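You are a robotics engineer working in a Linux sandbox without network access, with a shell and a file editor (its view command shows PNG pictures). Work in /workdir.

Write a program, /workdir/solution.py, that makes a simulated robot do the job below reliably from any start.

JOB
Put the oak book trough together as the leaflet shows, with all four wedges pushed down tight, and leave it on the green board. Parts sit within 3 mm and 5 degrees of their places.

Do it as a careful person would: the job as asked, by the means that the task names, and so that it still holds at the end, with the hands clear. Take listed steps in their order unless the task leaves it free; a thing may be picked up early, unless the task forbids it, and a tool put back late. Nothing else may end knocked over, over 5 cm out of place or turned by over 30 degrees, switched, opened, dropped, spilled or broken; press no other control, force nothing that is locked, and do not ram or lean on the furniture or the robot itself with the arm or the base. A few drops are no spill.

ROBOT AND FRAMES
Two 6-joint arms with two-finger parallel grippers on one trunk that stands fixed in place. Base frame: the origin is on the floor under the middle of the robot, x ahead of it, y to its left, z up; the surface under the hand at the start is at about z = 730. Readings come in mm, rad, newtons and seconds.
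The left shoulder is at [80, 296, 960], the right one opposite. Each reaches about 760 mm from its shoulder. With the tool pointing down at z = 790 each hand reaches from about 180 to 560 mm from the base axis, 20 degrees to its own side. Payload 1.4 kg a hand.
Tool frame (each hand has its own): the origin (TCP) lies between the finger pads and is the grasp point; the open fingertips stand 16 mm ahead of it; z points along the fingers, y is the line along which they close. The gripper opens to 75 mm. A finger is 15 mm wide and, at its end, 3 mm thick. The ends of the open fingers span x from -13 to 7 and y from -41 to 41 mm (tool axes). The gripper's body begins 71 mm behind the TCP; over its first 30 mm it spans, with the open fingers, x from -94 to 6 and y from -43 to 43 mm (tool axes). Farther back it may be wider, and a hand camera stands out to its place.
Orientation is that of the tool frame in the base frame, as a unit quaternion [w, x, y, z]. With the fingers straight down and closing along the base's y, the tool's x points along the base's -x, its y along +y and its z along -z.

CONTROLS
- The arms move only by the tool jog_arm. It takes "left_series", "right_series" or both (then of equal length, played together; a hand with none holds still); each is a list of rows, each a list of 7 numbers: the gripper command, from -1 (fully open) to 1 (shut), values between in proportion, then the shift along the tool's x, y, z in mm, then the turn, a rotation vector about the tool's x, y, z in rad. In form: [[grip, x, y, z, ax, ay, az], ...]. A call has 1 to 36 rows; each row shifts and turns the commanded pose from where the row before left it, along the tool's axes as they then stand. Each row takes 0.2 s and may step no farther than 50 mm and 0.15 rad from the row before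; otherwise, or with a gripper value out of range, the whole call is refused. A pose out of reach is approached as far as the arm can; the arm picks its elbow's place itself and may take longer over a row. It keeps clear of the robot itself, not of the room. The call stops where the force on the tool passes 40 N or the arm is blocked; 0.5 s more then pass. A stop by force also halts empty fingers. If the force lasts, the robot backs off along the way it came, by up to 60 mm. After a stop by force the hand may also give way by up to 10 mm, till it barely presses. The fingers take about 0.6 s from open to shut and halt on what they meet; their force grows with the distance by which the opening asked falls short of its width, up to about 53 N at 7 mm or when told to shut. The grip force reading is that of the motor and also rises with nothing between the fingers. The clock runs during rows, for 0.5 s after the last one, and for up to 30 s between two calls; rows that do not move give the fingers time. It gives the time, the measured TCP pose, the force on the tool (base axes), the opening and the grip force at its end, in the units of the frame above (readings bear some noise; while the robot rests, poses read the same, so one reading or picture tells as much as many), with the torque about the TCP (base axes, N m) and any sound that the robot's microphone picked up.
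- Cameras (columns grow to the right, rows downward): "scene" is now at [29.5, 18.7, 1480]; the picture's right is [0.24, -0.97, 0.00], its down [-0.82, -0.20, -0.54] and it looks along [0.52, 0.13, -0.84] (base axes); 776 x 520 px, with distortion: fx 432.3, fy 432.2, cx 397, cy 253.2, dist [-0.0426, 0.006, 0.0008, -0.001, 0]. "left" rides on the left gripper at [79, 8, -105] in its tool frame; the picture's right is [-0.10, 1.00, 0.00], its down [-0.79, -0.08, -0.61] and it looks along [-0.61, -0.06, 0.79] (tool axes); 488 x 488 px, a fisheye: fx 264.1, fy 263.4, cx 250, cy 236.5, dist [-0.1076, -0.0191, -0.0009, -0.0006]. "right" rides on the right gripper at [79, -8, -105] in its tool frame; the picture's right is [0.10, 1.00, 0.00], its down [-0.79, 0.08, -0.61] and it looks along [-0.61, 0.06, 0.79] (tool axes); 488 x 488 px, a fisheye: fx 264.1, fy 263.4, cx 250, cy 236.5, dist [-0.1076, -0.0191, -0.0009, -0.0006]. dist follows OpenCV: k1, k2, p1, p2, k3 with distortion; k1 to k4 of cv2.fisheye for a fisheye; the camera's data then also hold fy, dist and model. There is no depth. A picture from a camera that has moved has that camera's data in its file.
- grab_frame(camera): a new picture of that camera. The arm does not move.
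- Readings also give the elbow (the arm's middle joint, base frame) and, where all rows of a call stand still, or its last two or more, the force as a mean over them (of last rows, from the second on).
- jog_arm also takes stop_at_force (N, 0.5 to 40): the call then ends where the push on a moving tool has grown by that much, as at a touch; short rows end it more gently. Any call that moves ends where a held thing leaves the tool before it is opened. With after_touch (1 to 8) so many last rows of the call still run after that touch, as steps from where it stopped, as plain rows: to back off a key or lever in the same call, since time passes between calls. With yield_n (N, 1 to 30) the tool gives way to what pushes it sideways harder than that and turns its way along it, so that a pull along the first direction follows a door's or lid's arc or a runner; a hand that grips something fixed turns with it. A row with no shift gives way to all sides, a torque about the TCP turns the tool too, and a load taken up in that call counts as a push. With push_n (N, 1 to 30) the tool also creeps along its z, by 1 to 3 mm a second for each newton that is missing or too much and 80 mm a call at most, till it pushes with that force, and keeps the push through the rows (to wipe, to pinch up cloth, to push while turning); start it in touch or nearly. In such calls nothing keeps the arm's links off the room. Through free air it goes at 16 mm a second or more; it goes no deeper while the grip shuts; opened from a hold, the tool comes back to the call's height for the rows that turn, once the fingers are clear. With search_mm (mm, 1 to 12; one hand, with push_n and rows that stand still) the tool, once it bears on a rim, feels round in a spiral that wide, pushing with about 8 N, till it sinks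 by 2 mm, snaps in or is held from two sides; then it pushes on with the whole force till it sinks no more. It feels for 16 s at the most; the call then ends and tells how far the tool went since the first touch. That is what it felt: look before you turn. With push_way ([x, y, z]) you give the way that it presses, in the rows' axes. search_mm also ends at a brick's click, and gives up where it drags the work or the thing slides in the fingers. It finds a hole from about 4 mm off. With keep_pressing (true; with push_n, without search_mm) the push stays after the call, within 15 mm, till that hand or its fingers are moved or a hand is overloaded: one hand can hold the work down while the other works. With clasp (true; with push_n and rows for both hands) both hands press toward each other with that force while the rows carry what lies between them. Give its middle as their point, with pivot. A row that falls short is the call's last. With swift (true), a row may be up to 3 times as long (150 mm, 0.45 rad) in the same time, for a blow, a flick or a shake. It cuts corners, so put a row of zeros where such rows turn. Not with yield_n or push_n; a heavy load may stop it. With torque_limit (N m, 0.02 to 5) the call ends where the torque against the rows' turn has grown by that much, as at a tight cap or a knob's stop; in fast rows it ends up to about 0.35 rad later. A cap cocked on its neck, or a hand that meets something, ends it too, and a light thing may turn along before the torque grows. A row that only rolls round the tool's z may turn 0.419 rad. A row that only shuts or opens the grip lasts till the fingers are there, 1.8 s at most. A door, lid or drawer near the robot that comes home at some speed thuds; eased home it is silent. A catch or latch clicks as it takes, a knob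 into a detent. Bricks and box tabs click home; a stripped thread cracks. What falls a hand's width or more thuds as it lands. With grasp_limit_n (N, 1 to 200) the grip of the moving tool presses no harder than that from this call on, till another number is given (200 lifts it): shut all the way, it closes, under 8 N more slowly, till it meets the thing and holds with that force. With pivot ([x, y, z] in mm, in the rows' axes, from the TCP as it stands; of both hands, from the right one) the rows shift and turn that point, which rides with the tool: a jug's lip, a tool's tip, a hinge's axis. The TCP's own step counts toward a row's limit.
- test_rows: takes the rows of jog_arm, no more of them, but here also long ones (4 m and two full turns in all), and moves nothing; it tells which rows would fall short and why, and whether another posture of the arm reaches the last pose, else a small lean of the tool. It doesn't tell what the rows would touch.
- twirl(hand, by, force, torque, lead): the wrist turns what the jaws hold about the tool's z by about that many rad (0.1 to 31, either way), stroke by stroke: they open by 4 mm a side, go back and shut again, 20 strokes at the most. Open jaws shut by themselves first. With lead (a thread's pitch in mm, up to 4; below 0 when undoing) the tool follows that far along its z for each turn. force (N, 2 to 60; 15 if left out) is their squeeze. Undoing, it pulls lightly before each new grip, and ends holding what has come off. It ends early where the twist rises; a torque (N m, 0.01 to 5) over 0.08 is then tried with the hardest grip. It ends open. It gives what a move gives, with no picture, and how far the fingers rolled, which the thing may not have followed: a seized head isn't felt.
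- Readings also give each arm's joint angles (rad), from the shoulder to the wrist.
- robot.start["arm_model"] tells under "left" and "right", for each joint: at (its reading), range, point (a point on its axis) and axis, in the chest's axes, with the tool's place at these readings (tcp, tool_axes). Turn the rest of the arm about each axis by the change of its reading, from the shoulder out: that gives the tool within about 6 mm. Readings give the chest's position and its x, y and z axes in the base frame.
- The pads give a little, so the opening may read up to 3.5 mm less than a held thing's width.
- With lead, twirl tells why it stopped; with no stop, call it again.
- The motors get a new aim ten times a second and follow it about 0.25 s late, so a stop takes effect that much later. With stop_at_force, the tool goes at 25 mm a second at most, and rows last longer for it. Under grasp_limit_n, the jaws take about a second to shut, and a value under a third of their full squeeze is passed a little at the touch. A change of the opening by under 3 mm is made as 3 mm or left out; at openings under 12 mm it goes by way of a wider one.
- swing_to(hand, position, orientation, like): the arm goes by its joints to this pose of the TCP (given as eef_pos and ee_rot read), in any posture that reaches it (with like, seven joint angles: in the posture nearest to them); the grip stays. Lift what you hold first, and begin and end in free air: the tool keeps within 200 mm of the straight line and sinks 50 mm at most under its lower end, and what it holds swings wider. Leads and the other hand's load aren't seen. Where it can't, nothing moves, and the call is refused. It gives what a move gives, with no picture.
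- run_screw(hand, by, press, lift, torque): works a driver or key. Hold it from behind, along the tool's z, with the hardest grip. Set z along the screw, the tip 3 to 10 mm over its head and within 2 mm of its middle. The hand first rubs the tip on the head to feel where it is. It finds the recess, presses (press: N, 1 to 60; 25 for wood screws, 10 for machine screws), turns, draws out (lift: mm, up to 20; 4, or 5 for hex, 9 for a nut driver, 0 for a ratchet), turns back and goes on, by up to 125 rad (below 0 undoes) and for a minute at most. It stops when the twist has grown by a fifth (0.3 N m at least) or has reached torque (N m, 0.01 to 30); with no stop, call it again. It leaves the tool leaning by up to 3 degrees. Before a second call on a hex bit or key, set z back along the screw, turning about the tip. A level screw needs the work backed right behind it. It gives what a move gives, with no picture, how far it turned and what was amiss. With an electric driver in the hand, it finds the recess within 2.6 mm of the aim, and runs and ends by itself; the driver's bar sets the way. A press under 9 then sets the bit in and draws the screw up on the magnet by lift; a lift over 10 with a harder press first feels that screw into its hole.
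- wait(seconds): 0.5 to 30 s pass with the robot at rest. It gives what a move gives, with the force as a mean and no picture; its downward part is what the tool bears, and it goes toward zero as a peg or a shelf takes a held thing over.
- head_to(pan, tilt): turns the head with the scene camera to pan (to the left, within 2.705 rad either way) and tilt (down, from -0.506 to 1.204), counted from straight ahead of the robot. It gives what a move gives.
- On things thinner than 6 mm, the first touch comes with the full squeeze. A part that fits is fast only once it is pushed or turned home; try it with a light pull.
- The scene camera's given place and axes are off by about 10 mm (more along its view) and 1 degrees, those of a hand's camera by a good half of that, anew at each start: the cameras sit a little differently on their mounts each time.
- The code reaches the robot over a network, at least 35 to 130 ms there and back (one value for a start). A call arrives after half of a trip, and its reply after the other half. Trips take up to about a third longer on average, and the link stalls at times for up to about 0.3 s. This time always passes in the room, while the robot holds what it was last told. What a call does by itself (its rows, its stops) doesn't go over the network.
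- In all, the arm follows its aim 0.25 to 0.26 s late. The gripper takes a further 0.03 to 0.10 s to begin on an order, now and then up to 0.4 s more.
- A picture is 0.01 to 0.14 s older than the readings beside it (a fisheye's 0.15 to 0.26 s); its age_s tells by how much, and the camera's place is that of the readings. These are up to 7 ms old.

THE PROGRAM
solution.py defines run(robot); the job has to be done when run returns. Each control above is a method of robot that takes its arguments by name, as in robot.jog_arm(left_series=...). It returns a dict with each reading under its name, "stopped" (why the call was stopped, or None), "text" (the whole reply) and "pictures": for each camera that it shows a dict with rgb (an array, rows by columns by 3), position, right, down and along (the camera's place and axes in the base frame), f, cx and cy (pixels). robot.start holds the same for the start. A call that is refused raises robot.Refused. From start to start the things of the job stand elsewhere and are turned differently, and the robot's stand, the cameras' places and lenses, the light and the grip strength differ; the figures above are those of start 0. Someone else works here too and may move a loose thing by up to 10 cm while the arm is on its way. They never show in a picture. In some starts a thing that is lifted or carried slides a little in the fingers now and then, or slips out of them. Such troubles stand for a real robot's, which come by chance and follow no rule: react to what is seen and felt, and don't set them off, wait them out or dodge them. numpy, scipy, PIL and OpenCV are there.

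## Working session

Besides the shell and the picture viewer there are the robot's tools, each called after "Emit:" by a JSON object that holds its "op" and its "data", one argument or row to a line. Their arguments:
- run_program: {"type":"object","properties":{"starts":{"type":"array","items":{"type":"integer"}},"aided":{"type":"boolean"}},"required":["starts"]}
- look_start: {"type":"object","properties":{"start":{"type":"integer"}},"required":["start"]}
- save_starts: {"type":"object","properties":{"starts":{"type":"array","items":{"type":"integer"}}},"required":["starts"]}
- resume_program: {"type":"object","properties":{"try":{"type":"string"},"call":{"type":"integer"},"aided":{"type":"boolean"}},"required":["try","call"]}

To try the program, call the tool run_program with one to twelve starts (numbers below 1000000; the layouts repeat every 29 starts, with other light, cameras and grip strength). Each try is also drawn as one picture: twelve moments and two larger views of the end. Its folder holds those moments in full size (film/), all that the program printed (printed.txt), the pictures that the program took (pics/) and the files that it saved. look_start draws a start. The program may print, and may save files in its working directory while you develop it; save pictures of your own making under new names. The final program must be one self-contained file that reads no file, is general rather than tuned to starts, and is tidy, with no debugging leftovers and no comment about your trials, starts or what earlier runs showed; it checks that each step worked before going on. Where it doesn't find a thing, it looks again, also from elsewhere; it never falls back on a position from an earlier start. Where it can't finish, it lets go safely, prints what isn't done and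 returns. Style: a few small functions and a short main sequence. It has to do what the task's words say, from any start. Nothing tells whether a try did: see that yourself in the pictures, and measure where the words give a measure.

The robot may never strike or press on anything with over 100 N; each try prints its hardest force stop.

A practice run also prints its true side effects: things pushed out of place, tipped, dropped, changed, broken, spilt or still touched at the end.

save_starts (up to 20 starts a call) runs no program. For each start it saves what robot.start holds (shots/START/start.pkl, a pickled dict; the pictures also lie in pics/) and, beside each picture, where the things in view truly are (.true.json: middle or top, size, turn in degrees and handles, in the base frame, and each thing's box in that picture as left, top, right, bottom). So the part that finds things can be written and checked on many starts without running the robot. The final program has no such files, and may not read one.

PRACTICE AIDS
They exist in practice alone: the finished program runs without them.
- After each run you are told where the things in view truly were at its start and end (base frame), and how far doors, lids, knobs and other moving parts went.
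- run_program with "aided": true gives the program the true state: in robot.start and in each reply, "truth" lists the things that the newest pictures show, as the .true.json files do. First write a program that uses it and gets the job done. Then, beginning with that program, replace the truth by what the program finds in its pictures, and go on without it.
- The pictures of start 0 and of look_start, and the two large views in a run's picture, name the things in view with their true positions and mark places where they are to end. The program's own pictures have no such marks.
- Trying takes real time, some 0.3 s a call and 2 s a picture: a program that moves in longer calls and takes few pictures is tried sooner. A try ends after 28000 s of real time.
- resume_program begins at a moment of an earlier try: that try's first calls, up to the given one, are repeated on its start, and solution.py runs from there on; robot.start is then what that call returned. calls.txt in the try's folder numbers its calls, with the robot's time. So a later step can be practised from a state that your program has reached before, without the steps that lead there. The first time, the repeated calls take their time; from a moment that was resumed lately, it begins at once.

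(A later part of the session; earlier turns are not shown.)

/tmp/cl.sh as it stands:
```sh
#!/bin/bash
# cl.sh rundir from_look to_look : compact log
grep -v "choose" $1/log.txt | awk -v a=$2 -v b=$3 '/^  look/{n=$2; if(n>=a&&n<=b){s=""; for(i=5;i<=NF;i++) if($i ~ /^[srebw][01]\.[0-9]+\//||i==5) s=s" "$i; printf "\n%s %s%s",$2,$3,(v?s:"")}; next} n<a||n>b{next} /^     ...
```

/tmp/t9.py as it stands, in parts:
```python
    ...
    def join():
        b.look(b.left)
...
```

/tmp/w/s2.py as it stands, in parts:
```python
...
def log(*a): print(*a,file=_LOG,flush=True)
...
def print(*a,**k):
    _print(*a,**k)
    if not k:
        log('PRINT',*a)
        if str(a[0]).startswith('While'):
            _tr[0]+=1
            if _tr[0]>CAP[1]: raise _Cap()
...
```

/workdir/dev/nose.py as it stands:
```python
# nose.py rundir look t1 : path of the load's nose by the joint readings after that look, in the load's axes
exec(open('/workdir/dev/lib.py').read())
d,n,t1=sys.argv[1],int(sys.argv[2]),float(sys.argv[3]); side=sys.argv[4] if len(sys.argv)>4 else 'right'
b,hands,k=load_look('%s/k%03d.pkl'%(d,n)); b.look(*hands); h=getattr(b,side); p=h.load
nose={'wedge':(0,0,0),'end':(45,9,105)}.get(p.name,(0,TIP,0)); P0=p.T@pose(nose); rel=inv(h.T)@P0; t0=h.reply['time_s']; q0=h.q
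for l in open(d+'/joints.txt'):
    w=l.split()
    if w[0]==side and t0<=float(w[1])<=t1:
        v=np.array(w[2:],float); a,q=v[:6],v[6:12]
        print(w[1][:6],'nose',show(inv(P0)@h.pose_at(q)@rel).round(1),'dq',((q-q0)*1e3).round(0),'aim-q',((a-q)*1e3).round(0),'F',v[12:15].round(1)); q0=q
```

```bash
cd /workdir; /tmp/cl.sh runs/030_start47 0 60 | cut -c1-330; cat dev/dbg.py
```

```text
 <park left hand> <park right hand> <search shelf> < found True 1.00 [519.12 90.95 749. 0. 0. 1.49]> <search rail> < found True 0.99 [378.45 87.21 762. 0. 0. 1.38]> <search end> < found True 0.95 [ 519.35 -154.5 740. 0. 0. 1.16]> <search end> < found True 0.96 [508.08 336.05 740. 0. 0. 1.77]> <search block> < found True 0.98 [ 4
0 t=32
1 t=36
2 t=40 <lift right hand 25>
3 t=43 <take left hand end>
4 t=49
5 t=52
6 t=56 <bring_together shelf> <lift left hand 8>
7 t=62
8 t=64
9 t=68
10 t=70 <feed right hand>
11 t=72 m [ 1.5 -7.78 4.39 0.32 -0.38 0.12]
12 t=80 m [ 0.4 -2.35 0.21 -0.42 -0.36 -0.52]
13 t=92 m [ 2.99 -0.68 -1.74 -1.15 0.35 -1.57]
14 t=95 m [-2.18 -3.37 -3.07 -0.22 0.31 -0.09]
15 t=98 m [-0.06 -1.25 0.28 0.4 -0.3 -0.03]
16 t=108 m [ 3.21 -0.72 -0.93 -0.65 0.81 -1.37]
17 t=111 m [-6.17 -2.61 -7.79 -0.54 0.71 -0.06]
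18 t=117 m [ 0.08 -0.86 0.21 1.04 0.32 -0.34]
19 t=127 m [ 6.31 -0.84 0.58 -0.47 0.87 -1.22]
20 t=129 m [ -5.48 -3.9 -14.8 -0.98 1.49 -0.11]
21 t=138 m [-0.19 1.38 0.02 1.61 0.18 0.59]
22 t=149 m [ 0.01 1.43 -0.61 -0.25 0.91 -0.62]
23 t=152 m [-8.88 -1.57 -7.52 -0.13 1.22 -0.02]
24 t=160 m [ 0.61 -1.82 0.27 0.33 -0.25 -0.18]
25 t=172 m [ 6.25 -0.75 -0.1 -0.75 0.76 -1.46]
26 t=176 m [ -0.96 -4.03 -11.38 -0.83 1.08 0.1 ]
27 t=180 m [ 1.08 -1.08 0.24 0.89 -0.09 0.49]
28 t=185 m [ 0.18 -1.21 0.39 0.89 -0.42 0.9 ]
29 t=196 m [-0.36 3.47 -0.31 -0.79 0.24 -0.72] <PRINT While putting the shelf on: the shelf does not enter> <recover False> <set_aside left hand> <release left hand>
30 t=206 <park left hand> <park right hand> <find_again> <join shelf> <take left hand end>
31 t=224
32 t=227
33 t=231 <bring_together shelf> <lift left hand 8>
34 t=236
35 t=238
36 t=241
37 t=249 <feed right hand>
38 t=251 m [ 0.96 -8.83 -1.41 -0.46 -0.02 0.09]
39 t=260 m [ 0.32 -1.82 0.34 0.14 0.22 -0.36]
40 t=270 m [ 0.21 8.36 -0.29 -0.61 0.05 -0.33]
41 t=273 tilt 0.1 s L28.3 [-0.9 3. ]
42 t=276 tilt 0.1 s L0.3 [-1.9 3.2] <release right hand>
43 t=282 tilt 2.2 s L1.3 [-1.6 -0.2] <checkpoint 1 t= 281.6> <fasten left hand shelf> <supply_wedge left hand shelf> <draw_wedge> <take right hand block>
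44 t=291 tilt 2.4 s L1.3 [-0.9 -0.4]
45 t=294
46 t=298 <move_block> <put_down right hand> <lift right hand 8>
47 t=301
48 t=303
49 t=306 <release right hand>
50 t=311 tilt 2.5 s L1.3 [-0.8 -0.4] <take right hand wedge>
51 t=319 tilt 2.3 s L1.3 [-1.7 -0.2]
52 t=322
53 t=332 <lift right hand 40>
54 t=336 <lay_by shelf> <put_down left hand> <lift left hand 8>
55 t=338
56 t=339
57 t=342
58 t=345 <release left hand>
59 t=349 tilt 5.2 s L0.2 [ 0.6 -4.4] <hand_over right hand left hand>
60 t=354 <take left hand wedge>
def overlay(view, things, blockers=(), scale=2, crop=None):
    im=cv2.resize(view.lens['rgb'],None,fx=scale,fy=scale,interpolation=cv2.INTER_CUBIC)
    solid=[(t.T,t.shape) for t in [*things,*blockers]]
    for t in things:
        idx,outl=visible_edges(view,t,solid)
        if not len(idx): continue
        pts,miss,rate,w=match_edges(view,t,idx,outl,2)
        px=(view.project(pts)[0]+.5)*scale-.5
        for p,m,ww,o in zip(px,miss,w,outl):
            col=(255,0,0) if ww<.05 or abs(m)>1.3 else ((0,255,255) if o else (0,0,255))
            cv2.circle(im,(int(round(p[0]*16)),int(round(p[1]*16))),12 if scale<3 else 16,col,-1,cv2.LINE_AA,4)
    if crop is not None: im=im[crop[1]*scale:crop[3]*scale,crop[0]*scale:crop[2]*scale]
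    return im
def show(T): return np.r_[T[:3,3],np.degrees(rotvec(T))].round(2)
np.set_printoptions(precision=2, suppress=True, linewidth=170)
def encode(bench,extra=None):
    objs=[bench]; shapes={**SHAPES,**FINGERS,'palm':PALM}
    def enc(x):
        if x is bench.robot: return ('@r',0)
        if isinstance(x,View): return None
        if isinstance(x,(Thing,Bench)):
            if not any(o is x for o in objs): objs.append(x)
            return ('@o',[i for i,o in enumerate(objs) if o is x][0])
        if isinstance(x,Shape): return ('@s',[k for k,v in shapes.items() if v is x][0])
        if isinstance(x,(list,tuple)): return type(x)(enc(y) for y in x)
        if isinstance(x,dict): return {enc(k):enc(v) for k,v in x.items() if not(isinstance(k,str) and k in('pictures','text','truth'))}
        if isinstance(x,np.ndarray): return x.copy()
        return x
    out=[]; ex=enc(extra)
    while len(out)<len(objs): o=objs[len(out)]; out.append((type(o).__name__,enc(o.__dict__)))
    return out,ex
def decode(state,robot):
    data,ex=state; objs=[object.__new__(globals()[n]) for n,_ in data]; shapes={**SHAPES,**FINGERS,'palm':PALM}
    def dec(x):
        if isinstance(x,tuple) and len(x)==2 and isinstance(x[0],str) and x[0] in('@o','@s','@r'): return objs[x[1]] if x[0]=='@o' else robot if x[0]=='@r' else shapes[x[1]]
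        if isinstance(x,(list,tuple)): return type(x)(dec(y) for y in x)
        if isinstance(x,dict): return {dec(k):dec(v) for k,v in x.items()}
        if isinstance(x,np.ndarray): return x.copy()
        return x
    for o,(_,d) in zip(objs,data): o.__dict__.update(dec(d))
    return objs[0],dec(ex)
```

```bash
cd /workdir; grep -n "join rail" runs/030_start43/log.txt | head; /tmp/cl.sh runs/030_start43 38 100 | cut -c1-260
```

```text
139:join rail
171:join rail
283:join rail
385:join rail
446:join rail
466:join rail

38 t=210 tilt 3.9 s L1.0 [ -1.4 -11.7] m [-0.39 1.08 -2.58 0.56 0.13 -1.83]
39 t=221 tilt 5.2 s L0.7 [-2. -5.7] m [ 1.8 -1.8 -1.94 -0.67 -0.51 -0.22]
40 t=223 tilt 5.4 s L0.4 [-2.5 -4.8] m [ 2.58 -0.43 4.19 -0.28 -0.65 -0.31]
41 t=225 tilt 5.6 s L0.4 [-2.1 -4. ] m [ 0.56 2.5 -1.83 0.99 -0.02 -0.32]
42 t=230 tilt 5.8 s L0.3 [-2.1 -3.2] m [ 0.13 -0.63 -0.45 0.13 0.16 -0.1 ]
43 t=240 tilt 6.0 s L0.4 [-1.9 -2.2] m [ -0.66 0.01 -12.27 0.1 -0.03 -0.56]
44 t=243 tilt 6.0 s L0.2 [-2. -2.2] ws+1 21.9 <drive left hand shelf>
45 t=249 tilt 6.8 s L0.1 [-3.8 1.1] ws+1 22.2
46 t=255 tilt 6.2 s L0.0 [-4.6 -1.6] ws+1 21.9 m [-0.12 0.18 21.91 -3.01 0.61 1.66]
47 t=261 tilt 5.0 s L0.0 [-1.4 -7.1] ws+1 -1.3 m [-1.17 -1.69 -1.27 -1.93 1.61 -2.98] <release left hand>
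48 t=266 tilt 5.5 s L-0.1 [-1.6 -4.9] ws+1 -1.1 < gauge -1.1 1.00/27 [-0.63 -1.68 -1.12 -1.3 1.81 -2.38]> <checkpoint 2 t= 266.0> <join rail> <take right hand rail>
49 t=277 tilt 5.6 s L-0.1 [-2.9 -4. ] ws+1 -1.1
50 t=280
51 t=288 <lift right hand 25>
52 t=291 <take left hand end>
53 t=298 tilt 6.1 s L-0.3 [ 0.5 -0.8] ws+1 -0.8
54 t=302
55 t=304 <bring_together rail> <PRINT While putting the rail on: the right hand was stopped: stopped in row 6 (right hand): the held thing lef> <recover False> <set_aside left hand>
56 t=312 <release left hand>
57 t=317 tilt 6.4 s L-0.2 [-2.1 2. ] ws+1 -3.7 <park left hand> <park right hand> <find_again> <search rail> < found True 0.97 [318.86 38.24 761.96 0.09 -0.59 -0.18]> <join rail> <take right hand rail>
58 t=338 tilt 6.5 s L0.3 [-2.9 1.2] ws+1 -2.5
59 t=340
60 t=343 <lift right hand 25>
61 t=346 <take left hand end>
62 t=353 tilt 6.5 s L0.0 [-1.6 2. ] ws+1 -3.9
63 t=358
64 t=361 <bring_together rail> <lift left hand 8>
65 t=367
66 t=370
67 t=382
68 t=389 <feed right hand>
69 t=398 tilt 7.5 s L1.6 [2.5 6.1] ws+1 -4.2 m [ -2.13 -12.84 -12.6 0.69 -0.78 0.01]
70 t=410 tilt 8.1 s L0.8 [-0.4 8.8] ws+1 -2.6 m [ 0.95 -1.94 3.06 1.24 -0.04 -0.33]
71 t=416 tilt 8.0 s L0.4 [-0.8 8.7] ws+1 -2.1 m [-0.25 -1.37 0.44 0.92 0.79 -0.56]
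72 t=429 tilt 7.9 s L0.2 [-1.6 8.4] ws+1 -1.5 m [-1.06 1.09 0.71 0.11 0.9 -0.91]
73 t=433 tilt 7.9 s L0.1 [-1.3 8.1] ws+1 -1.3 m [-1.66 0.26 0.79 0. -0.42 0.15]
74 t=437 tilt 7.9 s L0.1 [-1. 8.4] ws+1 -1.1 m [ 0.68 -0.31 -0.14 -0.23 0.1 -0.55]
75 t=447 tilt 7.9 s L0.1 [-0.8 7.9] ws+1 -1.0 m [ 3.2 -0.6 -3.94 -0.89 0.91 -1.48]
76 t=450 tilt 7.8 s L0.1 [-0.7 7.4] ws+1 -0.8 m [-2.58 -1.66 -2.78 -0.33 -0.09 0.13]
77 t=457 tilt 7.9 s L0.1 [-0.5 7.7] ws+1 -0.7 m [ 1.69 1.01 0.28 0.19 0.28 -0.83]
78 t=460 tilt 7.9 s L0.0 [-0.6 7.9] ws+1 -0.6 m [-0.65 0.39 -0.72 0.02 0.53 -0.48]
79 t=473 tilt 7.9 s L0.1 [-1.3 7.7] ws+1 -0.5 m [ 3.94 -0.65 -2.31 -0.86 0.99 -1.49]
80 t=477 tilt 7.8 s L0.0 [-1.3 7.7] ws+1 -0.2 m [-0.71 -2.17 -5.51 -0.8 0.46 -0.05]
81 t=481 tilt 7.9 s L-0.0 [-1.2 8. ] ws+1 -0.1 m [ 2.1 0.52 0.04 0.27 0.96 -0.46]
82 t=485 tilt 7.9 s L-0.0 [-1.1 8.1] ws+1 -0.1 m [0.25 0.8 0.17 0.33 0.25 0.57]
83 t=496 tilt 7.8 s L0.0 [-1.7 7.8] ws+1 -0.0 m [-0.62 1.18 0.7 0.6 1.32 -0.72]
84 t=498 tilt 7.9 s L-0.0 [-1.6 7.8] ws+1 0.1 m [-7.06 0.4 -1.43 0.15 0.53 0.59]
85 t=500 tilt 7.8 s L-0.0 [-1.4 7.6] ws+1 0.0 m [ 1.39 -1.62 0.48 0.39 0.22 -0.58]
86 t=506 tilt 7.9 s L-0.0 [-1. 7.9] ws+1 0.1 m [-0.34 -0.92 -0.17 0.24 0.33 -0.29]
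87 t=518 tilt 7.8 s L-0.0 [-1.6 7.7] ws+1 0.1 m [ 5.19 -0.76 -2.44 -0.51 1.12 -1.49]
88 t=521 tilt 7.9 s L-0.0 [-1.9 8.1] ws+1 0.2 m [ 0.59 -3.13 -7.84 -0.79 0.96 -0.1 ]
89 t=530 tilt 7.9 s L-0.1 [-1.2 7.9] ws+1 0.2 m [ 1.27 1.5 0.47 0.89 -0.3 0.83]
90 t=537 tilt 7.9 s L-0.2 [-1.4 8.6] ws+1 0.2 m [-1.13 0.91 -0.18 0.72 0.46 0.84]
91 t=545 tilt 7.9 s L-0.1 [-1. 8.4] ws+1 0.2 m [ 0.39 1.31 -0.3 0.69 0.77 0.28]
92 t=555 tilt 7.8 s L-0.1 [-2.3 8.2] ws+1 0.5 m [-2.33 -0.92 -8.18 -0.83 1.74 -1.22] <PRINT While putting the rail on: the rail does not enter> <recover False> <set_aside left hand>
93 t=561 <release left hand>
94 t=566 tilt 6.3 s L-0.2 [-1.2 1. ] ws+1 1.5 <park left hand> <park right hand> <find_again> <search end> < found True 0.94 [ 536.04 -132.93 740. 0. 0. -1.5 ]> <join rail> <take left hand end>
95 t=588 tilt 6.2 s L0.3 [-1.7 1. ] ws+1 1.8
96 t=591
97 t=594 <bring_together rail> <lift left hand 8>
98 t=597
99 t=599
100 t=602
```

```bash
cd /workdir; python3 dev/nose.py runs/030_start43 74 448; python3 dev/nose.py runs/030_start43 78 474;  python3 dev/nose.py runs/030_start43 71 430; python3 dev/nose.py runs/030_start43 82 497; grep -A1 -E "^  look (74|75|78|79|71|72|82|83) " runs/030_start43/log.txt | grep look | cut -c1-200; cat dev/feeds.py
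```

```text
437.2 nose [-0.  0.  0.  0. -0.  0.] dq [ 0. -0. -0. -0. -0. -0.] aim-q [  0.  -5.  -7. -11. -17.  -4.] F [-3.  -0.2 -1.5]
439.4 nose [-0.9  1.8  0.4  0.1 -0.3  0.3] dq [ 4. -0.  0. -6.  0. -2.] aim-q [  0.  -6.  -6. -11. -17.   1.] F [-0.1  0.1 -0.8]
440.4 nose [-1.   3.2  0.3  0.1  0.1 -0. ] dq [ 4. -0. -1.  0.  0. 13.] aim-q [  1.  -6.  -5. -17. -17.  -0.] F [ 1.9  0.  -0.8]
441.4 nose [-1.1  3.3  0.2  0.1  0.1 -0. ] dq [ 0. -0.  1. -1.  0.  0.] aim-q [  1.  -6.  -6. -13. -16.   1.] F [-0.5 -2.  -1.3]
442.3 nose [-0.3  3.3 -2.2 -0.4  0.4 -0.4] dq [ 4.  2. -5.  6. 10.  8.] aim-q [  4.  -8.  -1. -31. -23.   5.] F [ 1.  -1.6 -0.7]
443.3 nose [ 0.4  3.2 -2.3 -0.4  0.2 -0.6] dq [ 0. -2.  5. -7.  2.  5.] aim-q [  7.  -4. -10. -21. -26.   2.] F [-4.  -2.5 -1.5]
444.3 nose [-0.1  3.6 -2.4 -0.5  0.4 -0.6] dq [ 1.  1. -3.  4. -1.  0.] aim-q [ 12.  -7.  -3. -35. -25.  10.] F [ 0.9 -2.1 -1.2]
445.3 nose [ 0.   3.8 -2.8 -0.5  0.6 -0.8] dq [ 1. -0.  2. -2.  0.  7.] aim-q [ 11.  -6.  -7. -30. -27.   5.] F [-4.  -2.8 -0.3]
447.2 nose [ 0.6  3.9 -4.  -0.7  1.  -0.5] dq [ -1.  12. -22.  23.  -1. -10.] aim-q [ 14.  -3. -11. -38. -23.   0.] F [-4.7 -4.  -0.8]
460.3 nose [ 0. -0. -0. -0. -0. -0.] dq [ 0.  0. -0.  0.  0. -0.] aim-q [  0.  -5.  -8. -16. -17.  -1.] F [-1.1 -0.6 -1.2]
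462.9 nose [ 1.3  0.8  1.   0.2 -0.4  0.2] dq [-1.  2. -3. -5. -1. -3.] aim-q [  1.  -8.  -2. -17. -14.  -1.] F [-1.  -0.3 -2.3]
463.8 nose [ 1.2  0.8  1.   0.2 -0.6  0.3] dq [ 0. -1.  1. -3.  1. -2.] aim-q [  0.  -5.  -7. -14. -16.  -4.] F [-3.7 -1.3 -1.2]
464.8 nose [ 0.7  0.7  1.   0.2 -0.8  0.5] dq [-0. -0.  1. -1.  0. -6.] aim-q [  0.  -6.  -6. -16. -16.  -1.] F [-1.9 -1.3 -1.7]
465.8 nose [ 0.2  1.7  0.8  0.2 -0.4  0.3] dq [ 3.  1. -1.  2. -1.  8.] aim-q [  3.  -7.  -4. -22. -15.   5.] F [-0.7 -1.5 -2.2]
466.7 nose [ 0.7  1.8  0.7  0.2 -0.2  0. ] dq [ 0.  0.  0.  0. -0.  6.] aim-q [  4.  -6.  -5. -20. -15.   5.] F [-0.3 -0.7 -1.1]
467.9 nose [ 1.8  2.1 -0.2  0.   0.1 -0.5] dq [ 2.  0. -0. -1.  4. 12.] aim-q [  7.  -6.  -5. -25. -20.   6.] F [-1.5 -3.  -1.1]
468.8 nose [ 1.7  2.1 -0.7 -0.1  0.  -0.4] dq [ 1.  0.  0. -0.  2. -1.] aim-q [ 10.  -6.  -5. -29. -18.   4.] F [ 0.2 -2.7 -1.4]
469.8 nose [ 1.4  2.2 -0.8 -0.1  0.2 -0.6] dq [ 1. -1.  2. -1. -1.  5.] aim-q [ 12.  -5.  -8. -31. -18.   8.] F [ 2.4 -2.2 -1.3]
470.8 nose [ 1.6  2.3 -1.1 -0.1  0.5 -0.8] dq [ 0.  1. -1.  1.  0.  5.] aim-q [ 12.  -7.  -5. -34. -19.   8.] F [-2.  -2.5 -0.3]
472.9 nose [ 2.3  2.5 -1.6 -0.9  0.5 -0.7] dq [  3.   1. -18.  25.  12.  -4.] aim-q [ 15.   2. -15. -41. -21.  -1.] F [-4.3 -4.4 -0.1]
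416.0 nose [-0. -0. -0. -0.  0.  0.] dq [ 0.  0.  0.  0. -0. -0.] aim-q [ -0.  -6.  -4. -16. -19.  -2.] F [-2.4 -0.3 -1.2]
418.5 nose [-0.5  1.7  0.2  0.1 -0.1  0.1] dq [ 4.  1. -1. -4.  0.  2.] aim-q [  1.  -6.  -4. -16. -14.   2.] F [-1.9 -0.4 -1.6]
419.6 nose [ 0.6  0.9 -0.2  0.  -0.2 -0. ] dq [-1. -0.  1. -2.  2.  1.] aim-q [  2.  -6.  -6. -13. -16.   2.] F [-4.4 -1.  -2.1]
420.5 nose [ 0.3  1.8 -0.5 -0.1 -0.1 -0.1] dq [ 3. -0. -2.  2.  2.  4.] aim-q [  0.  -6.  -3. -16. -19.   2.] F [-0.6 -0.8 -2.1]
421.5 nose [-1.4  3.8 -0.8 -0.   0.2 -0.1] dq [ 5.  0.  2. -4. -1.  8.] aim-q [  1.  -6.  -7. -17. -15.   3.] F [ 1.4 -1.  -1. ]
422.4 nose [-0.3  4.  -0.4  0.   0.4 -0.4] dq [-0.  0. -1. -1. -1.  7.] aim-q [  1.  -6.  -4. -19. -16.   1.] F [-0.9  0.2 -1.7]
423.4 nose [-0.4  4.6 -0.1  0.1  0.5 -0.5] dq [ 1. -0.  1. -2. -1.  5.] aim-q [  7.  -5.  -6. -25. -11.   6.] F [-3.1 -2.4  0.6]
424.4 nose [-0.4  4.9 -0.1  0.1  0.7 -0.6] dq [ 1.  0. -1.  2. -1.  3.] aim-q [  9.  -6.  -4. -28. -10.   7.] F [ 0.3 -1.8 -0.7]
425.4 nose [-0.3  5.2 -0.7  0.   0.8 -0.8] dq [ 1.  1. -0. -0.  2.  4.] aim-q [ 12.  -6.  -5. -30. -10.  12.] F [-1.6 -3.4 -0.5]
426.3 nose [ 0.2  5.4 -1.9 -0.2  0.8 -1. ] dq [ 3. -1.  2. -3.  6.  7.] aim-q [ 10.  -4.  -7. -27. -15.   6.] F [ 0.3 -3.  -0.9]
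428.7 nose [-0.4  5.9 -1.8 -1.4  0.4 -0.2] dq [  4.   1. -30.  45.  16. -22.] aim-q [ 15.  -0. -14. -39. -12.   3.] F [-5.7 -4.5  0. ]
485.3 nose [ 0. -0.  0. -0. -0. -0.] dq [-0. -0. -0. -0.  0.  0.] aim-q [ -0.  -6.  -6. -16. -16.  -1.] F [-2.6 -0.7 -1.5]
488.4 nose [ 0.2  1.5  0.4  0.1  0.2 -0.2] dq [ 3. -0.  0. -4. -0.  9.] aim-q [  2.  -6.  -6. -17. -16.   3.] F [-1.5 -0.3 -0.4]
489.4 nose [-0.3  2.7 -0.2 -0.   0.6 -0.5] dq [ 4.  1. -3.  4.  1. 10.] aim-q [  1.  -7.  -2. -21. -17.   1.] F [-2.5 -1.3 -1.7]
490.5 nose [-0.   3.1  0.3  0.1  0.8 -0.7] dq [ 1. -1.  2. -3. -1.  6.] aim-q [  7.  -5.  -7. -21. -15.   9.] F [-4.5 -2.7  0.3]
491.5 nose [ 0.6  3.5  0.2  0.   1.1 -1. ] dq [ 1. -0.  0. -1.  1.  9.] aim-q [  8.  -5.  -5. -24. -13.   1.] F [-0.9 -3.1  0.2]
492.4 nose [ 0.5  3.9 -0.1  0.   1.2 -1.1] dq [ 1.  1. -1.  1.  1.  2.] aim-q [ 11.  -7.  -4. -28. -12.   9.] F [-1.  -3.5 -0.2]
493.4 nose [ 0.5  3.9 -0.   0.   1.3 -1.2] dq [-0.  0.  0.  0. -1.  1.] aim-q [ 12.  -6.  -5. -28. -11.   9.] F [-0.8 -3.7  0.2]
495.5 nose [ 0.3  4.2 -0.8 -0.2  1.1 -1. ] dq [ 2.  1. -3.  3.  4. -2.] aim-q [ 19. -13.  -2. -44.   2.  12.] F [ 1.8 -4.2 -0.7]
  look 71 t=416 (1.3s) 0.86 l[-0.1 -0.4  0.2 -0.   0.   0. ] r[ 0.3 -0.  -0.4  0.1  0.2  0. ] h[-0.  0. -0. -0. -0. -0.] s1.00/194 r0.91/171 e0.28/113 e0.92/160 w0.79/28
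  look 72 t=429 (2.7s) 0.86 l[-0.1 -0.1  0.6 -0.1  0.1  0.2] r[ 0.5 -3.   0.3  0.  -0.2 -0.3] h[-0.1  0.  -0.   0.  -0.  -0. ] s1.00/203 r0.85/173 e0.30/87 e0.90/169 w0.76/25
  look 74 t=437 (1.0s) 0.88 l[ 0.  -0.2 -0.2  0.  -0.  -0. ] r[ 0.6 -0.5 -0.6 -0.1  0.2  0.2] h[ 0.  0. -0. -0. -0.  0.] s1.00/207 r0.89/168 e0.34/88 e0.92/165 w0.77/26
  look 75 t=447 (1.0s) 0.91 l[ 0.  -0.1  0.2 -0.1  0.   0.1] r[ 0.4 -2.2  0.  -0.  -0.  -0.4] h[-0. -0.  0. -0. -0.  0.] s1.00/228 r0.87/173 e0.38/50 e0.92/166 w0.79/28
  look 78 t=460 (1.4s) 0.87 l[ 0.  -0.2 -0.2 -0.  -0.  -0. ] r[ 0.  -0.1 -0.5 -0.   0.1  0.1] h[ 0. -0. -0.  0. -0. -0.] s1.00/200 r0.84/165 e0.32/85 e0.93/173 w0.79/28
  look 79 t=473 (2.0s) 0.88 l[ 0.3 -0.  -0.4 -0.1 -0.1  0.1] r[ 0.6 -2.2 -0.6 -0.   0.3 -0.2] h[-0. -0.  0. -0. -0.  0.] s1.00/209 r0.89/170 e0.32/90 e0.92/172 w0.75/24
  look 82 t=485 (1.9s) 0.85 l[ 0.1 -0.2 -0.5  0.  -0.1 -0. ] r[ 0.8  1.3 -0.5  0.  -0.   0. ] h[-0.  -0.1 -0.1  0.  -0.   0. ] s1.00/173 r0.88/165 e0.30/89 e0.90/155 w0.81/27
  look 83 t=496 (1.0s) 0.85 l[ 0.1  0.2  0.2 -0.1  0.   0.1] r[ 0.3 -0.9  0.3 -0.   0.1 -0.1] h[-0. -0. -0.  0.  0. -0.] s0.99/173 r0.89/164 e0.29/83 e0.89/158 w0.81/27
import sys,re,glob
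# compact view of the misfits in every feed
for d in sorted(glob.glob('/workdir/runs/%03d_*'%int(sys.argv[1]))):
    step='';cur=None;look=0;n=0
    for l in list(open(d+'/log.txt'))+['end']:
        w=l.split()
        if w[0]=='look': look=w[1]; continue
        if w[0] in('join','set_wedge'): step=' '.join(w)
        if w[0]=='misfit' and cur is not None:
            v=[float(x) for x in re.findall(r'-?\d+\.?\d*',l)]
            cur.append('%s(%.1f %.1f %.1f|%.0f %.0f %.0f)'%(look,*v)); continue
        if cur is not None and w[0]!='SOUND':
            n+=1
            if len(sys.argv)<3 or sys.argv[2] in step: print(d.split('_')[-1],step,len(cur),' '.join(cur[:int(sys.argv[3]) if len(sys.argv)>3 else 9]))
            cur=None
        if w[0]=='feed': cur=[]
```

```bash
cd /workdir; for s in 40 41 42 43 44 45 46 47 48 49 50 51; do echo "== $s"; grep -E "^(checkpoint|PRINT|CAP|level|start_end|fasten|join)" runs/030_start$s/log.txt | cut -c1-90 | sed 's/checkpoint /cp/; s/PRINT While //; s/ hand//; s/t= //' | tr '\n' ';'; echo; done; grep "trough end" runs/030_start43/truth.txt | awk '$7<0 || $6<0' | head -12
```

```text
== 40
join shelf;cp1 161.5;fasten left shelf;cp2 318.6;join rail;cp3 403.8;fasten left rail;cp4 538.6;join end;start_end end;level;putting the end on: the end does not enter;join end;start_end end;level;cp5 1077.0;join end;cp6 1134.7;join end;CAP;
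== 41
join shelf;cp1 100.3;fasten left shelf;cp2 281.1;fasten left shelf;cp3 327.8;join rail;cp4 414.7;fasten left rail;cp5 525.6;join end;start_end end;level;cp6 666.4;join end;cp7 722.6;join end;cp8 781.1;join end;cp9 839.3;join end;cp10 896.4;join end;cp11 955.8;PRINT Stopped: putting the end on fails again and again;PRINT Not done: putting the end on; wedging the shelf on the right; wedging the rail on th;
== 42
join shelf;cp1 117.8;fasten left shelf;wedging the shelf on the left: the right was stopped: stopped in row 6 (r;join shelf;cp2 252.9;fasten left shelf;wedging the shelf on the left: the wedge is not where it was;fasten left shelf;wedging the shelf on the left: the left missed the wedge;join shelf;cp3 419.1;join shelf;cp4 453.8;join shelf;cp5 480.3;fasten left shelf;wedging the shelf on the left: the right cannot get at the wedge;join shelf;cp6 580.0;PRINT Stopped: putting the shelf on fails again and again;PRINT Not done: putting the shelf on; wedging the shelf on the left; putting the rail on; ;
== 43
join shelf;cp1 99.5;fasten left shelf;cp2 266.0;join rail;putting the rail on: the right was stopped: stopped in row 6 (right hand);join rail;putting the rail on: the rail does not enter;join rail;putting the rail on: the rail does not enter;join rail;cp3 876.0;join rail;cp4 907.8;join rail;cp5 929.5;fasten left rail;cp6 1039.0;join end;start_end end;level;CAP;
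== 44
join shelf;cp1 117.7;fasten left shelf;cp2 536.4;fasten left shelf;wedging the shelf on the left: the wedge has moved;fasten left shelf;wedging the shelf on the left: the wedge is not where it was;wedging the shelf on the left: the end was not found;join shelf;putting the shelf on: the right cannot get at the shelf;join shelf;putting the shelf on: the right cannot get at the shelf;
== 45
join shelf;cp1 97.4;fasten left shelf;cp2 310.4;fasten left shelf;wedging the shelf on the left: the wedge has moved;fasten left shelf;wedging the shelf on the left: the right cannot get at the wedge;fasten left shelf;wedging the shelf on the left: the right cannot get at the wedge;fasten left shelf;wedging the shelf on the left: the right cannot get at the wedge;fasten left shelf;wedging the shelf on the left: the right cannot get at the wedge;
== 46
join shelf;cp1 154.3;fasten left shelf;cp2 304.6;join rail;cp3 387.1;fasten left rail;cp4 550.4;join end;start_end end;level;cp5 722.8;join rail;putting the rail on: the left was stopped: stopped in row 36 (left hand):;join rail;putting the rail on: the rail is not where it was;join end;cp6 875.2;join end;cp7 932.1;join rail;putting the rail on: the left was stopped: stopped in row 36 (left hand):;join rail;putting the rail on: the right cannot get at the rail;join rail;putting the rail on: the right cannot reach its place;
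== 47
join shelf;putting the shelf on: the shelf does not enter;join shelf;cp1 281.6;fasten left shelf;cp2 566.9;join rail;cp3 668.9;fasten left rail;cp4 793.4;join end;putting the end on: the right was stopped: stopped in row 5 (right hand):;join end;start_end end;level;cp5 1039.1;join end;cp6 1074.4;fasten right shelf;CAP;
== 48
join shelf;cp1 110.2;fasten left shelf;cp2 265.3;fasten left shelf;cp3 307.5;fasten left shelf;cp4 356.9;fasten left shelf;cp5 404.4;fasten left shelf;cp6 439.1;fasten left shelf;wedging the shelf on the left: the wedge has moved;PRINT Stopped: wedging the shelf on the left fails again and again;PRINT Not done: wedging the shelf on the left; putting the rail on; wedging the rail on th;
== 49
join shelf;cp1 98.5;fasten left shelf;cp2 269.1;join rail;cp3 358.3;fasten left rail;cp4 497.4;fasten left rail;cp5 526.2;join end;start_end end;level;cp6 714.2;join end;cp7 763.3;join end;cp8 814.0;join end;cp9 865.7;join end;cp10 916.0;join end;cp11 966.6;PRINT Stopped: putting the end on fails again and again;PRINT Not done: putting the end on; wedging the shelf on the right; wedging the rail on th;
== 50
join shelf;cp1 112.1;fasten left shelf;cp2 293.4;fasten left shelf;cp3 341.4;fasten left shelf;cp4 383.1;fasten left shelf;cp5 426.6;fasten left shelf;cp6 469.8;fasten left shelf;cp7 505.7;PRINT Stopped: wedging the shelf on the left fails again and again;PRINT Not done: wedging the shelf on the left; putting the rail on; wedging the rail on th;
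== 51
join shelf;cp1 92.8;fasten left shelf;wedging the shelf on the left: the right was stopped: stopped in row 5 (r;fasten left shelf;cp2 297.6;fasten left shelf;cp3 339.8;fasten left shelf;cp4 377.8;fasten left shelf;cp5 419.7;fasten left shelf;cp6 466.4;PRINT Stopped: wedging the shelf on the left fails again and again;PRINT Not done: wedging the shelf on the left; putting the rail on; wedging the rail on th;
0 10.5 trough end [ 472. -138.  808.] [18.0, 140.0, 135.0] -89.0
40 223.1 trough end [ 472. -138.  808.] [18.0, 140.0, 135.0] -89.0
68 389.3 trough end [ 522. -135.  808.] [18.0, 140.0, 135.0] -91.0
109 650.4 trough end [ 522. -135.  808.] [18.0, 140.0, 135.0] -91.0
171 957.8 trough end [ 522. -135.  808.] [18.0, 140.0, 135.0] -91.0
191 1058.1 trough end [ 524. -134.  812.] [18.0, 140.0, 135.0] -91.0
192 1065.5 trough end [ 524. -134.  813.] [18.0, 140.0, 135.0] -91.0
195 1076.5 trough end [ 527. -179.  843.] [18.0, 140.0, 135.0] -92.0
198 1084.6 trough end [ 391. -138.  829.] [18.0, 140.0, 135.0] -88.0
199 1088.5 trough end [ 392. -137.  815.] [18.0, 140.0, 135.0] -92.0
200 1091.3 trough end [ 393. -133.  811.] [18.0, 140.0, 135.0] -92.0
201 1102.5 trough end [ 393. -120.  811.] [18.0, 140.0, 135.0] -92.0
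```

```bash
cd /workdir; cat > /tmp/fs.py <<'E'
import sys,re,glob,numpy as np
np.set_printoptions(precision=1,suppress=True,linewidth=200)
for d in sorted(glob.glob('/workdir/runs/%03d_*'%int(sys.argv[1]))):
    step='';cur=None;out=[]
    for l in list(open(d+'/log.txt'))+['end']:
        w=l.split()
        if w[0] in('join','fasten'): step=w[1][0]+(w[3][0] if w[0]=='fasten' else '')+('W' if w[0]=='fasten' else '')
        if w[0]=='look': t=float(w[2][2:]); continue
        if w[0] in('tilt','SOUND'): continue
        if w[0]=='misfit' and cur is not None:
            cur.append((t,[float(x) for x in re.findall(r'-?\d+\.?\d*',l)])); continue
        if cur:
            v=cur[-1][1]; out.append('%s n%d %.0fs (%.1f %.1f %.1f)'%(step,len(cur),cur[-1][0]-cur[0][0],*v[:3]))
        cur=None
        if w[0]=='feed': cur=[]
    print(d[-2:],' | '.join(out))
E
python3 /tmp/fs.py 30
```

```text
40 s n6 31s (-0.6 9.6 0.4) | lsW n6 29s (-0.6 0.5 -17.9) | r n4 20s (-0.1 10.4 1.1) | lrW n6 35s (-0.2 -0.9 -16.4) | e n4 21s (-0.6 8.3 0.2) | e n36 341s (-5.2 -1.8 1.2) | e n3 17s (-1.2 7.8 0.7) | e n2 12s (-0.8 7.9 0.4)
41 s n3 21s (-0.2 11.3 0.0) | lsW n6 38s (-0.2 3.6 -13.4) | r n4 23s (-0.6 6.2 0.4) | lrW n3 16s (-0.2 2.0 -13.9) | e n3 21s (-0.6 7.9 -0.0) | e n4 29s (-1.6 5.9 0.4)
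42 s n4 24s (-0.0 10.5 -0.1)
43 s n3 17s (0.2 10.8 0.1) | lsW n7 33s (-0.7 0.0 -12.3) | r n24 157s (-2.3 -0.9 -8.2) | r n23 123s (-2.3 -0.3 -6.6) | r n8 44s (-1.1 7.8 1.2) | lrW n3 17s (-1.3 -0.3 -12.1) | e n3 14s (-1.3 7.4 1.1) | e n3 19s (-0.7 7.5 -0.3)
44 s n3 21s (-0.3 9.3 -0.6) | lsW n30 254s (-0.1 4.3 -12.1)
45 s n3 18s (-0.2 10.2 0.3) | lsW n11 64s (1.7 -1.8 -3.6)
46 s n6 24s (-0.1 11.3 0.0) | lsW n3 16s (-1.1 1.1 -17.2) | r n3 16s (0.3 10.4 0.5) | lrW n8 56s (-0.2 1.3 -17.5) | e n6 20s (-0.8 8.2 0.3) | e n9 70s (-0.8 6.2 1.3)
47 s n19 124s (-0.4 3.5 -0.3) | s n3 19s (0.2 8.4 -0.3) | lsW n18 136s (0.2 2.8 -10.5) | r n4 23s (0.7 7.9 -0.3) | lrW n3 15s (-0.4 1.6 -13.7) | e n3 16s (-0.7 7.5 0.6) | e n12 98s (-1.6 4.4 0.8) | rsW n8 48s (3.1 1.6 -1.4)
48 s n4 23s (-0.3 9.9 -0.2) | lsW n4 24s (-0.5 1.3 -12.7)
49 s n3 17s (-0.1 10.7 -0.6) | lsW n3 15s (-0.9 -0.6 -11.8) | r n3 18s (-0.3 9.0 0.0) | lrW n5 26s (-0.2 -0.3 -12.9) | e n3 19s (-1.1 6.7 0.8) | e n12 100s (-2.3 6.1 0.8)
50 s n4 24s (-0.2 11.7 -0.0) | lsW n6 43s (0.3 0.5 -9.5)
51 s n3 18s (-0.1 11.1 -0.1) | lsW n5 31s (-0.4 1.9 -11.8)
```

```bash
cd /workdir; n=$(grep -n "checkpoint 2" runs/030_start44/log.txt | cut -d: -f1); tail -n +$((n-12)) runs/030_start44/log.txt | grep -v choose | cut -c1-210 | head -70
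```

```text
  look 69 t=512 (1.1s) 0.83 l[-7.6 13.5  6.2 -1.8  1.6  0.7] s0.35/54 r0.81/109 e0.94/18 e0.98/274 b0.00/17 w0.96/45
       tilt 4.6 s L-1.5 [-11.9  -0.8] ws+1 24.7
  look 70 t=521 (1.0s) 0.75 l[-9.4 13.8  8.1 -2.4 -1.4  2.1] s0.12/56 r0.70/102 e0.70/37 e0.93/275 b0.05/19 w0.91/45
       tilt 4.3 s L-1.1 [-26.2  -3.3] ws+1 24.8
    misfit [-2.75  4.69 24.83 -8.08 -5.01  5.03]
  look 71 t=531 (1.1s) 0.74 l[-13.1  12.4   2.2  -0.9  -1.3   2.9] s0.16/49 r0.62/100 e0.54/52 e0.96/275 b0.13/15 w0.93/45
       tilt 5.6 s L-0.6 [-42.7  -1.5] ws+1 24.3
    misfit [-4.7   4.28 24.33 -7.75 -6.92  8.48]
release left hand
  look 72 t=536 (1.6s) 0.73 l[ 15.7  17.1 -11.7   5.9   0.8  -3.6] s0.37/41 r0.57/129 e0.43/37 e0.93/221 b0.25/16 w0.95/41
       tilt 6.4 s L-0.5 [-26.2   1.8] ws+1 21.1
    gauge 20.8 1.00/39 [-1.5   1.89 20.76 -7.71 -3.17  3.41]
checkpoint 2 t= 536.4
fasten left hand shelf
take left hand wedge
  look 73 t=542 (1.2s) 0.71 l[ 2.5  0.1 -1.8  0.1 -1.2 -0.3] s0.53/45 r0.58/124 e0.40/77 e0.95/225 b0.20/15 w0.90/39
       tilt 5.2 s L-1.7 [-20.6   1.4] ws+1 20.7
    gauge 15.8 1.00/34 [-0.39  1.08 15.83 -7.61 -2.44  3.  ]
  look 74 t=546 (1.4s) 0.75 l[-14.2 -10.7   5.9  -1.1   1.   -1.2] s0.66/53 r0.61/119 e0.44/81 e0.99/243 b0.22/18 w0.93/46
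  look 75 t=558 (1.8s) 0.69 l[ -7.6 -12.5   6.7  -1.9   0.8   0.3] s0.49/61 r0.49/105 e0.44/68 e0.96/267 b0.05/20 w0.67/55
  look 76 t=570 (1.7s) 0.66 l[ -8.9  -1.9 -12.2  -3.6  -1.9   6. ] s0.47/58 r0.48/89 e0.37/82 e0.92/257 b0.50/32 w0.79/38
PRINT While wedging the shelf on the left: the wedge has moved
recover False
park left hand
park right hand
find_again
search shelf
    found True 0.92 [478.82 -70.12 774.21   3.67   0.66   5.79]
search rail
    found True 0.98 [279.93  79.27 762.     0.     0.     0.5 ]
search end
    found True 0.93 [ 416.79 -188.63  740.      0.      0.    155.09]
search end
    found False 0.00 [488.1   53.18 742.98   2.15  -0.78   9.82]
search wedge
    found True 0.89 [621.99 -36.36 743.79 -63.83  72.61  63.81]
  look 77 t=597 (1.8s) 0.32 l[ 17.8 -17.4 -30.   -4.  -12.    6.8] s0.24/76 r0.54/143 e0.62/48 e0.06/120 w0.00/14
search end
    found False 0.00 [492.6   52.97 743.37   2.18  -1.04   8.64]
park left hand
  look 78 t=612 (0.9s) 0.77 r[ 1.2  4.   1.2  0.1 -0.5 -0.3] s0.95/43 r0.37/141 e0.52/54 e0.91/66 b0.97/65 w0.95/19
search end
    found True 0.92 [488.71  57.11 743.01   5.53  -0.27   7.84]
fasten left hand shelf
take left hand wedge
  look 79 t=619 (1.5s) 0.33 l[ 8.2  0.2  5.   4.8  5.9 -4.2] s0.38/32 r0.52/86 e0.45/55 e0.28/217 w0.36/28
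       tilt 5.2 s L0.8 [-17.   11.3] ws+1 -3.9
    gauge 7.1 0.39/41 [  1.05  -0.21   7.1  -12.9    1.9    3.1 ]
  look 80 t=624 (1.6s) 0.24 l[ 20.9 -25.7  17.2   1.1   7.5  -7. ] s0.23/39 r0.45/62 e0.17/78 e0.23/255 w0.06/33
       tilt 4.5 s L0.9 [-25.  12.] ws+1 10.0
    gauge 6.5 0.13/47 [  0.31  -1.24   6.53 -12.96   1.92   3.  ]
  look 81 t=630 (1.4s) 0.19 l[  9.2 -18.5  15.6  -3.7  -3.9   8.3] s0.14/42 r0.00/26 e0.12/117 e0.26/247 b0.00/15 w0.14/35
       tilt 4.4 s L1.9 [-21.2  12.4] ws+1 6.6
    gauge 27.6 0.24/50 [  0.75   3.13  27.64 -11.83   1.71   3.01]
PRINT While wedging the shelf on the left: the wedge is not where it was
recover True
park left hand
park right hand
find_again
search shelf
    found True 0.85 [277.07  75.48 768.8   -0.37  86.23   0.51]
search rail
    found True 0.75 [200.7   81.97 762.     0.     0.    -0.31]
search end
    found True 0.85 [ 411.62 -198.25  740.      0.      0.    -36.02]
search end
    found False 0.00 [238.63 198.91 744.87   4.65  85.21   1.33]
search wedge
    found False 0.00 [268.32 205.66 768.8  -10.27  87.42  14.24]
  look 82 t=661 (2.1s) 0.28 l[14.2 -9.   2.8 -8.4  4.7 10. ] s0.61/129 r0.41/119 e0.03/74 e0.03/73 b0.19/16 w0.00/31
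```

```bash
cd /workdir; n=$(grep -n "checkpoint 1" runs/030_start42/log.txt | cut -d: -f1); tail -n +$((n)) runs/030_start42/log.txt | grep -v choose | cut -c1-190 | head -120
```

```text
checkpoint 1 t= 117.8
fasten left hand shelf
supply_wedge left hand shelf
draw_wedge
take right hand block
  look 21 t=129 (0.3s) 0.98 r[-4.2  2.8  0.4  0.3 -0.3  0. ] s0.97/67 r0.95/56 e1.00/101 e1.00/28 b1.00/111 w1.00/47 w0.83/18 w1.00/15 w1.00/13
       tilt 4.6 s L2.4 [-8.1 -8.9]
  look 22 t=133 (0.2s) 0.97 r[-0.2 -0.2  0.1 -0.   0.  -0.1] s0.96/53 r0.93/15 e0.93/90 b1.00/124 w0.97/62 w1.00/16 w1.00/12
  look 23 t=140 (0.2s) 0.94 r[-0.6  1.   0.3  0.1  0.2  0.1] s0.94/49 e0.97/60 b0.99/129 w0.96/74
move_block
put_down right hand
lift right hand 8
  look 24 t=143 (0.3s) 0.96 r[-0.4  0.1  0.  -0.1  0.   0. ] s0.96/50 e0.99/94 b0.99/119 w0.93/76 w0.97/33 w1.00/21
PRINT While wedging the shelf on the left: the right hand was stopped: stopped in row 6 (right hand): the held thing left the tool; the commanded pose is now the measured one
recover False
set_aside left hand
  look 25 t=148 (0.2s) 0.91 l[ 0.3 -0.1  0.5 -2.8 -0.2  1.3] s1.00/220 e0.97/157
release left hand
  look 26 t=152 (0.2s) 0.86 l[-2.8  2.5  0.9  1.1 -0.2  1.7] s0.95/194 e0.93/176
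       tilt 7.1 s L1.0 [ -3.4 -11.6]
park left hand
park right hand
find_again
search shelf
    found True 0.98 [469.1  121.62 761.62   9.62  -0.96   2.7 ]
search end
    found True 0.85 [484.82 247.77 742.47   5.79   0.44   2.86]
join shelf
take right hand shelf
  look 27 t=179 (0.7s) 0.98 r[ 9.9 -2.3 -3.8 -0.1  1.  -0.3] s0.99/212 r0.98/126 e0.93/89
       tilt 2.8 s L3.5 [ -2.9 -16.9]
  look 28 t=183 (0.2s) 0.97 r[ 0.5  0.   1.2 -0.  -0.1 -0.1] s1.00/232 r0.93/123 e0.95/92
  look 29 t=193 (0.2s) 0.98 r[-0.9  0.8  0.5  0.1 -0.4  0.1] s0.99/211 r0.97/108 e0.93/60
take left hand end
  look 30 t=200 (0.7s) 0.94 l[  6.8 -19.   -2.6  -3.   -0.1  -4.9] s0.98/177 r1.00/79 e0.88/59 e0.86/158
       tilt 3.8 s L0.7 [ -4.1 -10.9]
  look 31 t=210 (0.2s) 0.96 l[-0.2 -2.  -0.2 -0.1 -0.3 -0.3] s0.99/176 e0.92/172
  look 32 t=220 (0.2s) 0.98 l[ 0.1  0.  -0.3  0.1 -0.   0.1] s0.99/185 e0.98/184
  look 33 t=228 (0.2s) 0.99 l[ 0.2  0.1 -0.  -0.1  0.  -0. ] s0.99/183 e0.99/188
  look 34 t=236 (0.2s) 0.98 l[-0.2 -0.   0.   0.   0.   0. ] s0.99/185 e0.97/187
  look 35 t=240 (0.7s) 0.97 l[-0.6  0.3  1.6  0.4  0.5  0.6] r[ 1.5 -3.1  1.5  0.3 -0.2  0.2] s0.99/402 r0.91/128 e0.96/221
       tilt 6.8 s L2.5 [-3.6  6.8]
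  look 36 t=242 (1.2s) 0.96 l[-0.9  3.1 -0.   0.4 -0.   0.4] r[-0.5 -0.5 -0.1 -0.1 -0.3 -0.1] s0.98/401 r0.84/131 e0.97/220
       tilt 7.1 s L2.4 [-2.6  3.6]
  look 37 t=245 (0.7s) 0.96 l[0.2 4.6 0.3 0.6 0.1 0.7] r[ 0.6 -0.8  0.2 -0.  -0.  -0. ] s0.99/404 r0.81/131 e0.97/218
       tilt 7.8 s L2.3 [-2.4  6.7]
  look 38 t=248 (0.7s) 0.95 l[-0.4  4.5  0.4  0.8 -0.   0.7] r[-0.2 -0.6 -0.1  0.  -0.1  0.1] s0.99/403 r0.79/132 e0.98/220
       tilt 8.5 s L2.2 [-1.5  9.8]
release right hand
  look 39 t=253 (0.3s) 0.96 r[-0.6  0.4 -0.6 -0.2  0.6 -0.1] s1.00/247 r0.86/133 e0.94/72
       tilt 8.0 s L3.1 [-0.8  8.4]
checkpoint 2 t= 252.9
fasten left hand shelf
supply_wedge left hand shelf
draw_wedge
take right hand wedge
  look 40 t=267 (1.0s) 0.83 r[ 0.7  2.9 -0.8 -1.4  0.3  1.2] s1.00/52 r0.96/83 e0.95/176 b0.58/135 w0.50/26 w0.40/25 w0.75/28 w0.72/29
       tilt 8.3 s L3.0 [-0.1  8.7]
  look 41 t=270 (0.9s) 0.93 r[ 0.4 -0.7 -1.2 -0.2 -0.2 -0.2] s0.98/55 r0.98/81 e0.96/174 b0.99/138 w0.21/29 w0.96/25 w1.00/25 w1.00/28
       tilt 8.2 s L3.0 [-0.3  8.7]
  look 42 t=274 (0.3s) 0.92 r[-0.3  0.9  0.4  0.1  0.2  0.2] s0.98/55 r0.96/81 e0.94/167 b0.98/143 w0.26/27 w1.00/26 w0.96/28 w1.00/30
       tilt 8.3 s L3.0 [-0.3  8.7]
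PRINT While wedging the shelf on the left: the wedge is not where it was
recover False
park right hand
set_aside left hand
  look 43 t=282 (0.2s) 0.99 l[ 3.8 -7.9 -3.1 -2.4 -0.4 -3.2] s1.00/224 e0.97/159
release left hand
  look 44 t=286 (0.5s) 0.98 l[ 2.2  3.8 -2.3 -0.4 -0.6 -0.4] s1.00/203 e0.95/156
       tilt 3.5 s L3.4 [-0.1 -8.3]
park left hand
find_again
search wedge
    found True 0.90 [ 280.53  262.27  744.8    -0.12 -123.62  130.72]
fasten left hand shelf
supply_wedge left hand shelf
take left hand wedge
  look 45 t=297 (0.4s) 0.96 l[-0.6 -0.3  9.6  3.3  0.5  1.1] s1.00/136 r0.97/63 e0.97/31 e0.92/60 w0.84/56
       tilt 4.5 s L2.4 [-5.1 -3.9]
  look 46 t=307 (0.4s) 0.95 l[ 0.  -0.4 -0.5 -0.1 -0.  -0.4] s0.99/113 r0.96/52 e0.97/37 e0.92/59 w0.79/66
  look 47 t=318 (0.3s) 0.92 l[ 0.1 -0.5 -0.2 -0.3  0.2 -0. ] s0.98/99 r0.93/43 e0.95/37 e0.98/49 w0.66/74
  look 48 t=326 (0.3s) 0.90 l[-0.4 -0.1 -0.2  0.1 -0.2  0.1] s0.98/98 r0.93/41 e0.97/36 e0.98/52 w0.54/74
  look 49 t=334 (0.4s) 0.92 l[ 0.8  0.2  0.2  0.  -0.1 -0.1] s0.98/101 r0.93/44 e0.94/35 e0.98/51 w0.70/74
PRINT While wedging the shelf on the left: the left hand missed the wedge
recover True
park left hand
park right hand
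find_again
search wedge
    found True 0.89 [ 280.27  290.08  744.8    -0.09 -123.64  130.74]
join shelf
take right hand shelf
  look 50 t=352 (0.3s) 0.96 r[ 2.4 -1.8 -2.8 -0.2  0.5 -1.4] s0.99/231 r0.99/134 e0.96/98
       tilt 3.8 s L4.5 [-1.1 -7.9]
  look 51 t=355 (0.2s) 0.96 r[ 1.1  0.4 -0.2  0.3  0.1  0.1] s1.00/211 r0.95/131 e0.97/92
  look 52 t=361 (0.3s) 0.92 r[ 0.2 -0.1 -0.1  0.  -0.2  0.2] s0.95/191 r0.84/112 e0.99/84
take left hand end
  look 53 t=368 (0.2s) 0.97 l[ 1.9 -3.9  1.1 -0.1  0.6 -0.2] s0.98/174 r0.98/42 e0.95/19 e0.96/160
       tilt 4.4 s L3.6 [-0.  -7.9]
  look 54 t=378 (0.2s) 0.98 l[-0.9 -0.3  0.4 -0.  -0.1 -0. ] s0.99/184 e0.94/173
  look 55 t=388 (0.2s) 0.99 l[ 0.   0.3  0.2 -0.1 -0.1  0. ] s0.99/193 e0.99/187
  look 56 t=396 (0.2s) 0.99 l[-0.1 -0.2 -0.2  0.1  0.1 -0.1] s0.98/192 e0.99/185
  look 57 t=404 (0.2s) 0.99 l[-0.  -0.1 -0.1 -0.  -0.1 -0. ] s0.99/195 e0.98/187
  look 58 t=407 (0.7s) 0.97 l[-0.3 -4.9  3.   0.7  0.9  0.9] r[ 2.4 -5.7  1.8  0.4  0.2  0.5] s1.00/388 r0.95/134 e0.96/222
       tilt 6.5 s L3.5 [-4.8  5. ]
  look 59 t=410 (0.4s) 0.97 l[-1.7  4.  -0.   0.8 -0.   0.5] r[-0.5 -0.  -0.1  0.  -0.2 -0.1] s0.99/388 r0.97/135 e0.95/220
       tilt 7.3 s L3.3 [-4.5  3.8]
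  look 60 t=412 (0.4s) 0.99 l[-0.5  7.4  0.1  1.   0.2  0.6] r[-0.5 -0.   0.  -0.1 -0.1 -0.1] s1.00/392 r1.00/129 e0.97/225
       tilt 8.4 s L3.2 [-5.   9.1]
  look 61 t=414 (0.4s) 0.98 l[-0.7  7.1  0.   1.   0.2  0.8] r[ 0.   0.6 -0.  -0.  -0.1  0. ] s0.99/390 r0.95/130 e0.98/226
       tilt 9.3 s L3.0 [-3.9 13.3]
release right hand
  look 62 t=419 (0.2s) 0.95 r[-3.8  3.8 -0.9 -0.4 -0.1 -0.3] s0.99/227 r0.87/134 e0.91/86
       tilt 9.1 s L4.1 [-5.4 13.5]
checkpoint 3 t= 419.1
join shelf
take right hand shelf
  look 63 t=423 (0.2s) 0.97 r[ 0.6 -1.4  0.2  0.1 -0.1 -0.3] s0.98/251 r0.95/137 e0.95/94
       tilt 8.8 s L4.3 [-5.6 12.2]
  look 64 t=430 (0.2s) 0.93 r[ 3.9 -3.8  0.2  0.3  1.   0.8] s0.99/217 r0.93/128 e0.93/86
```

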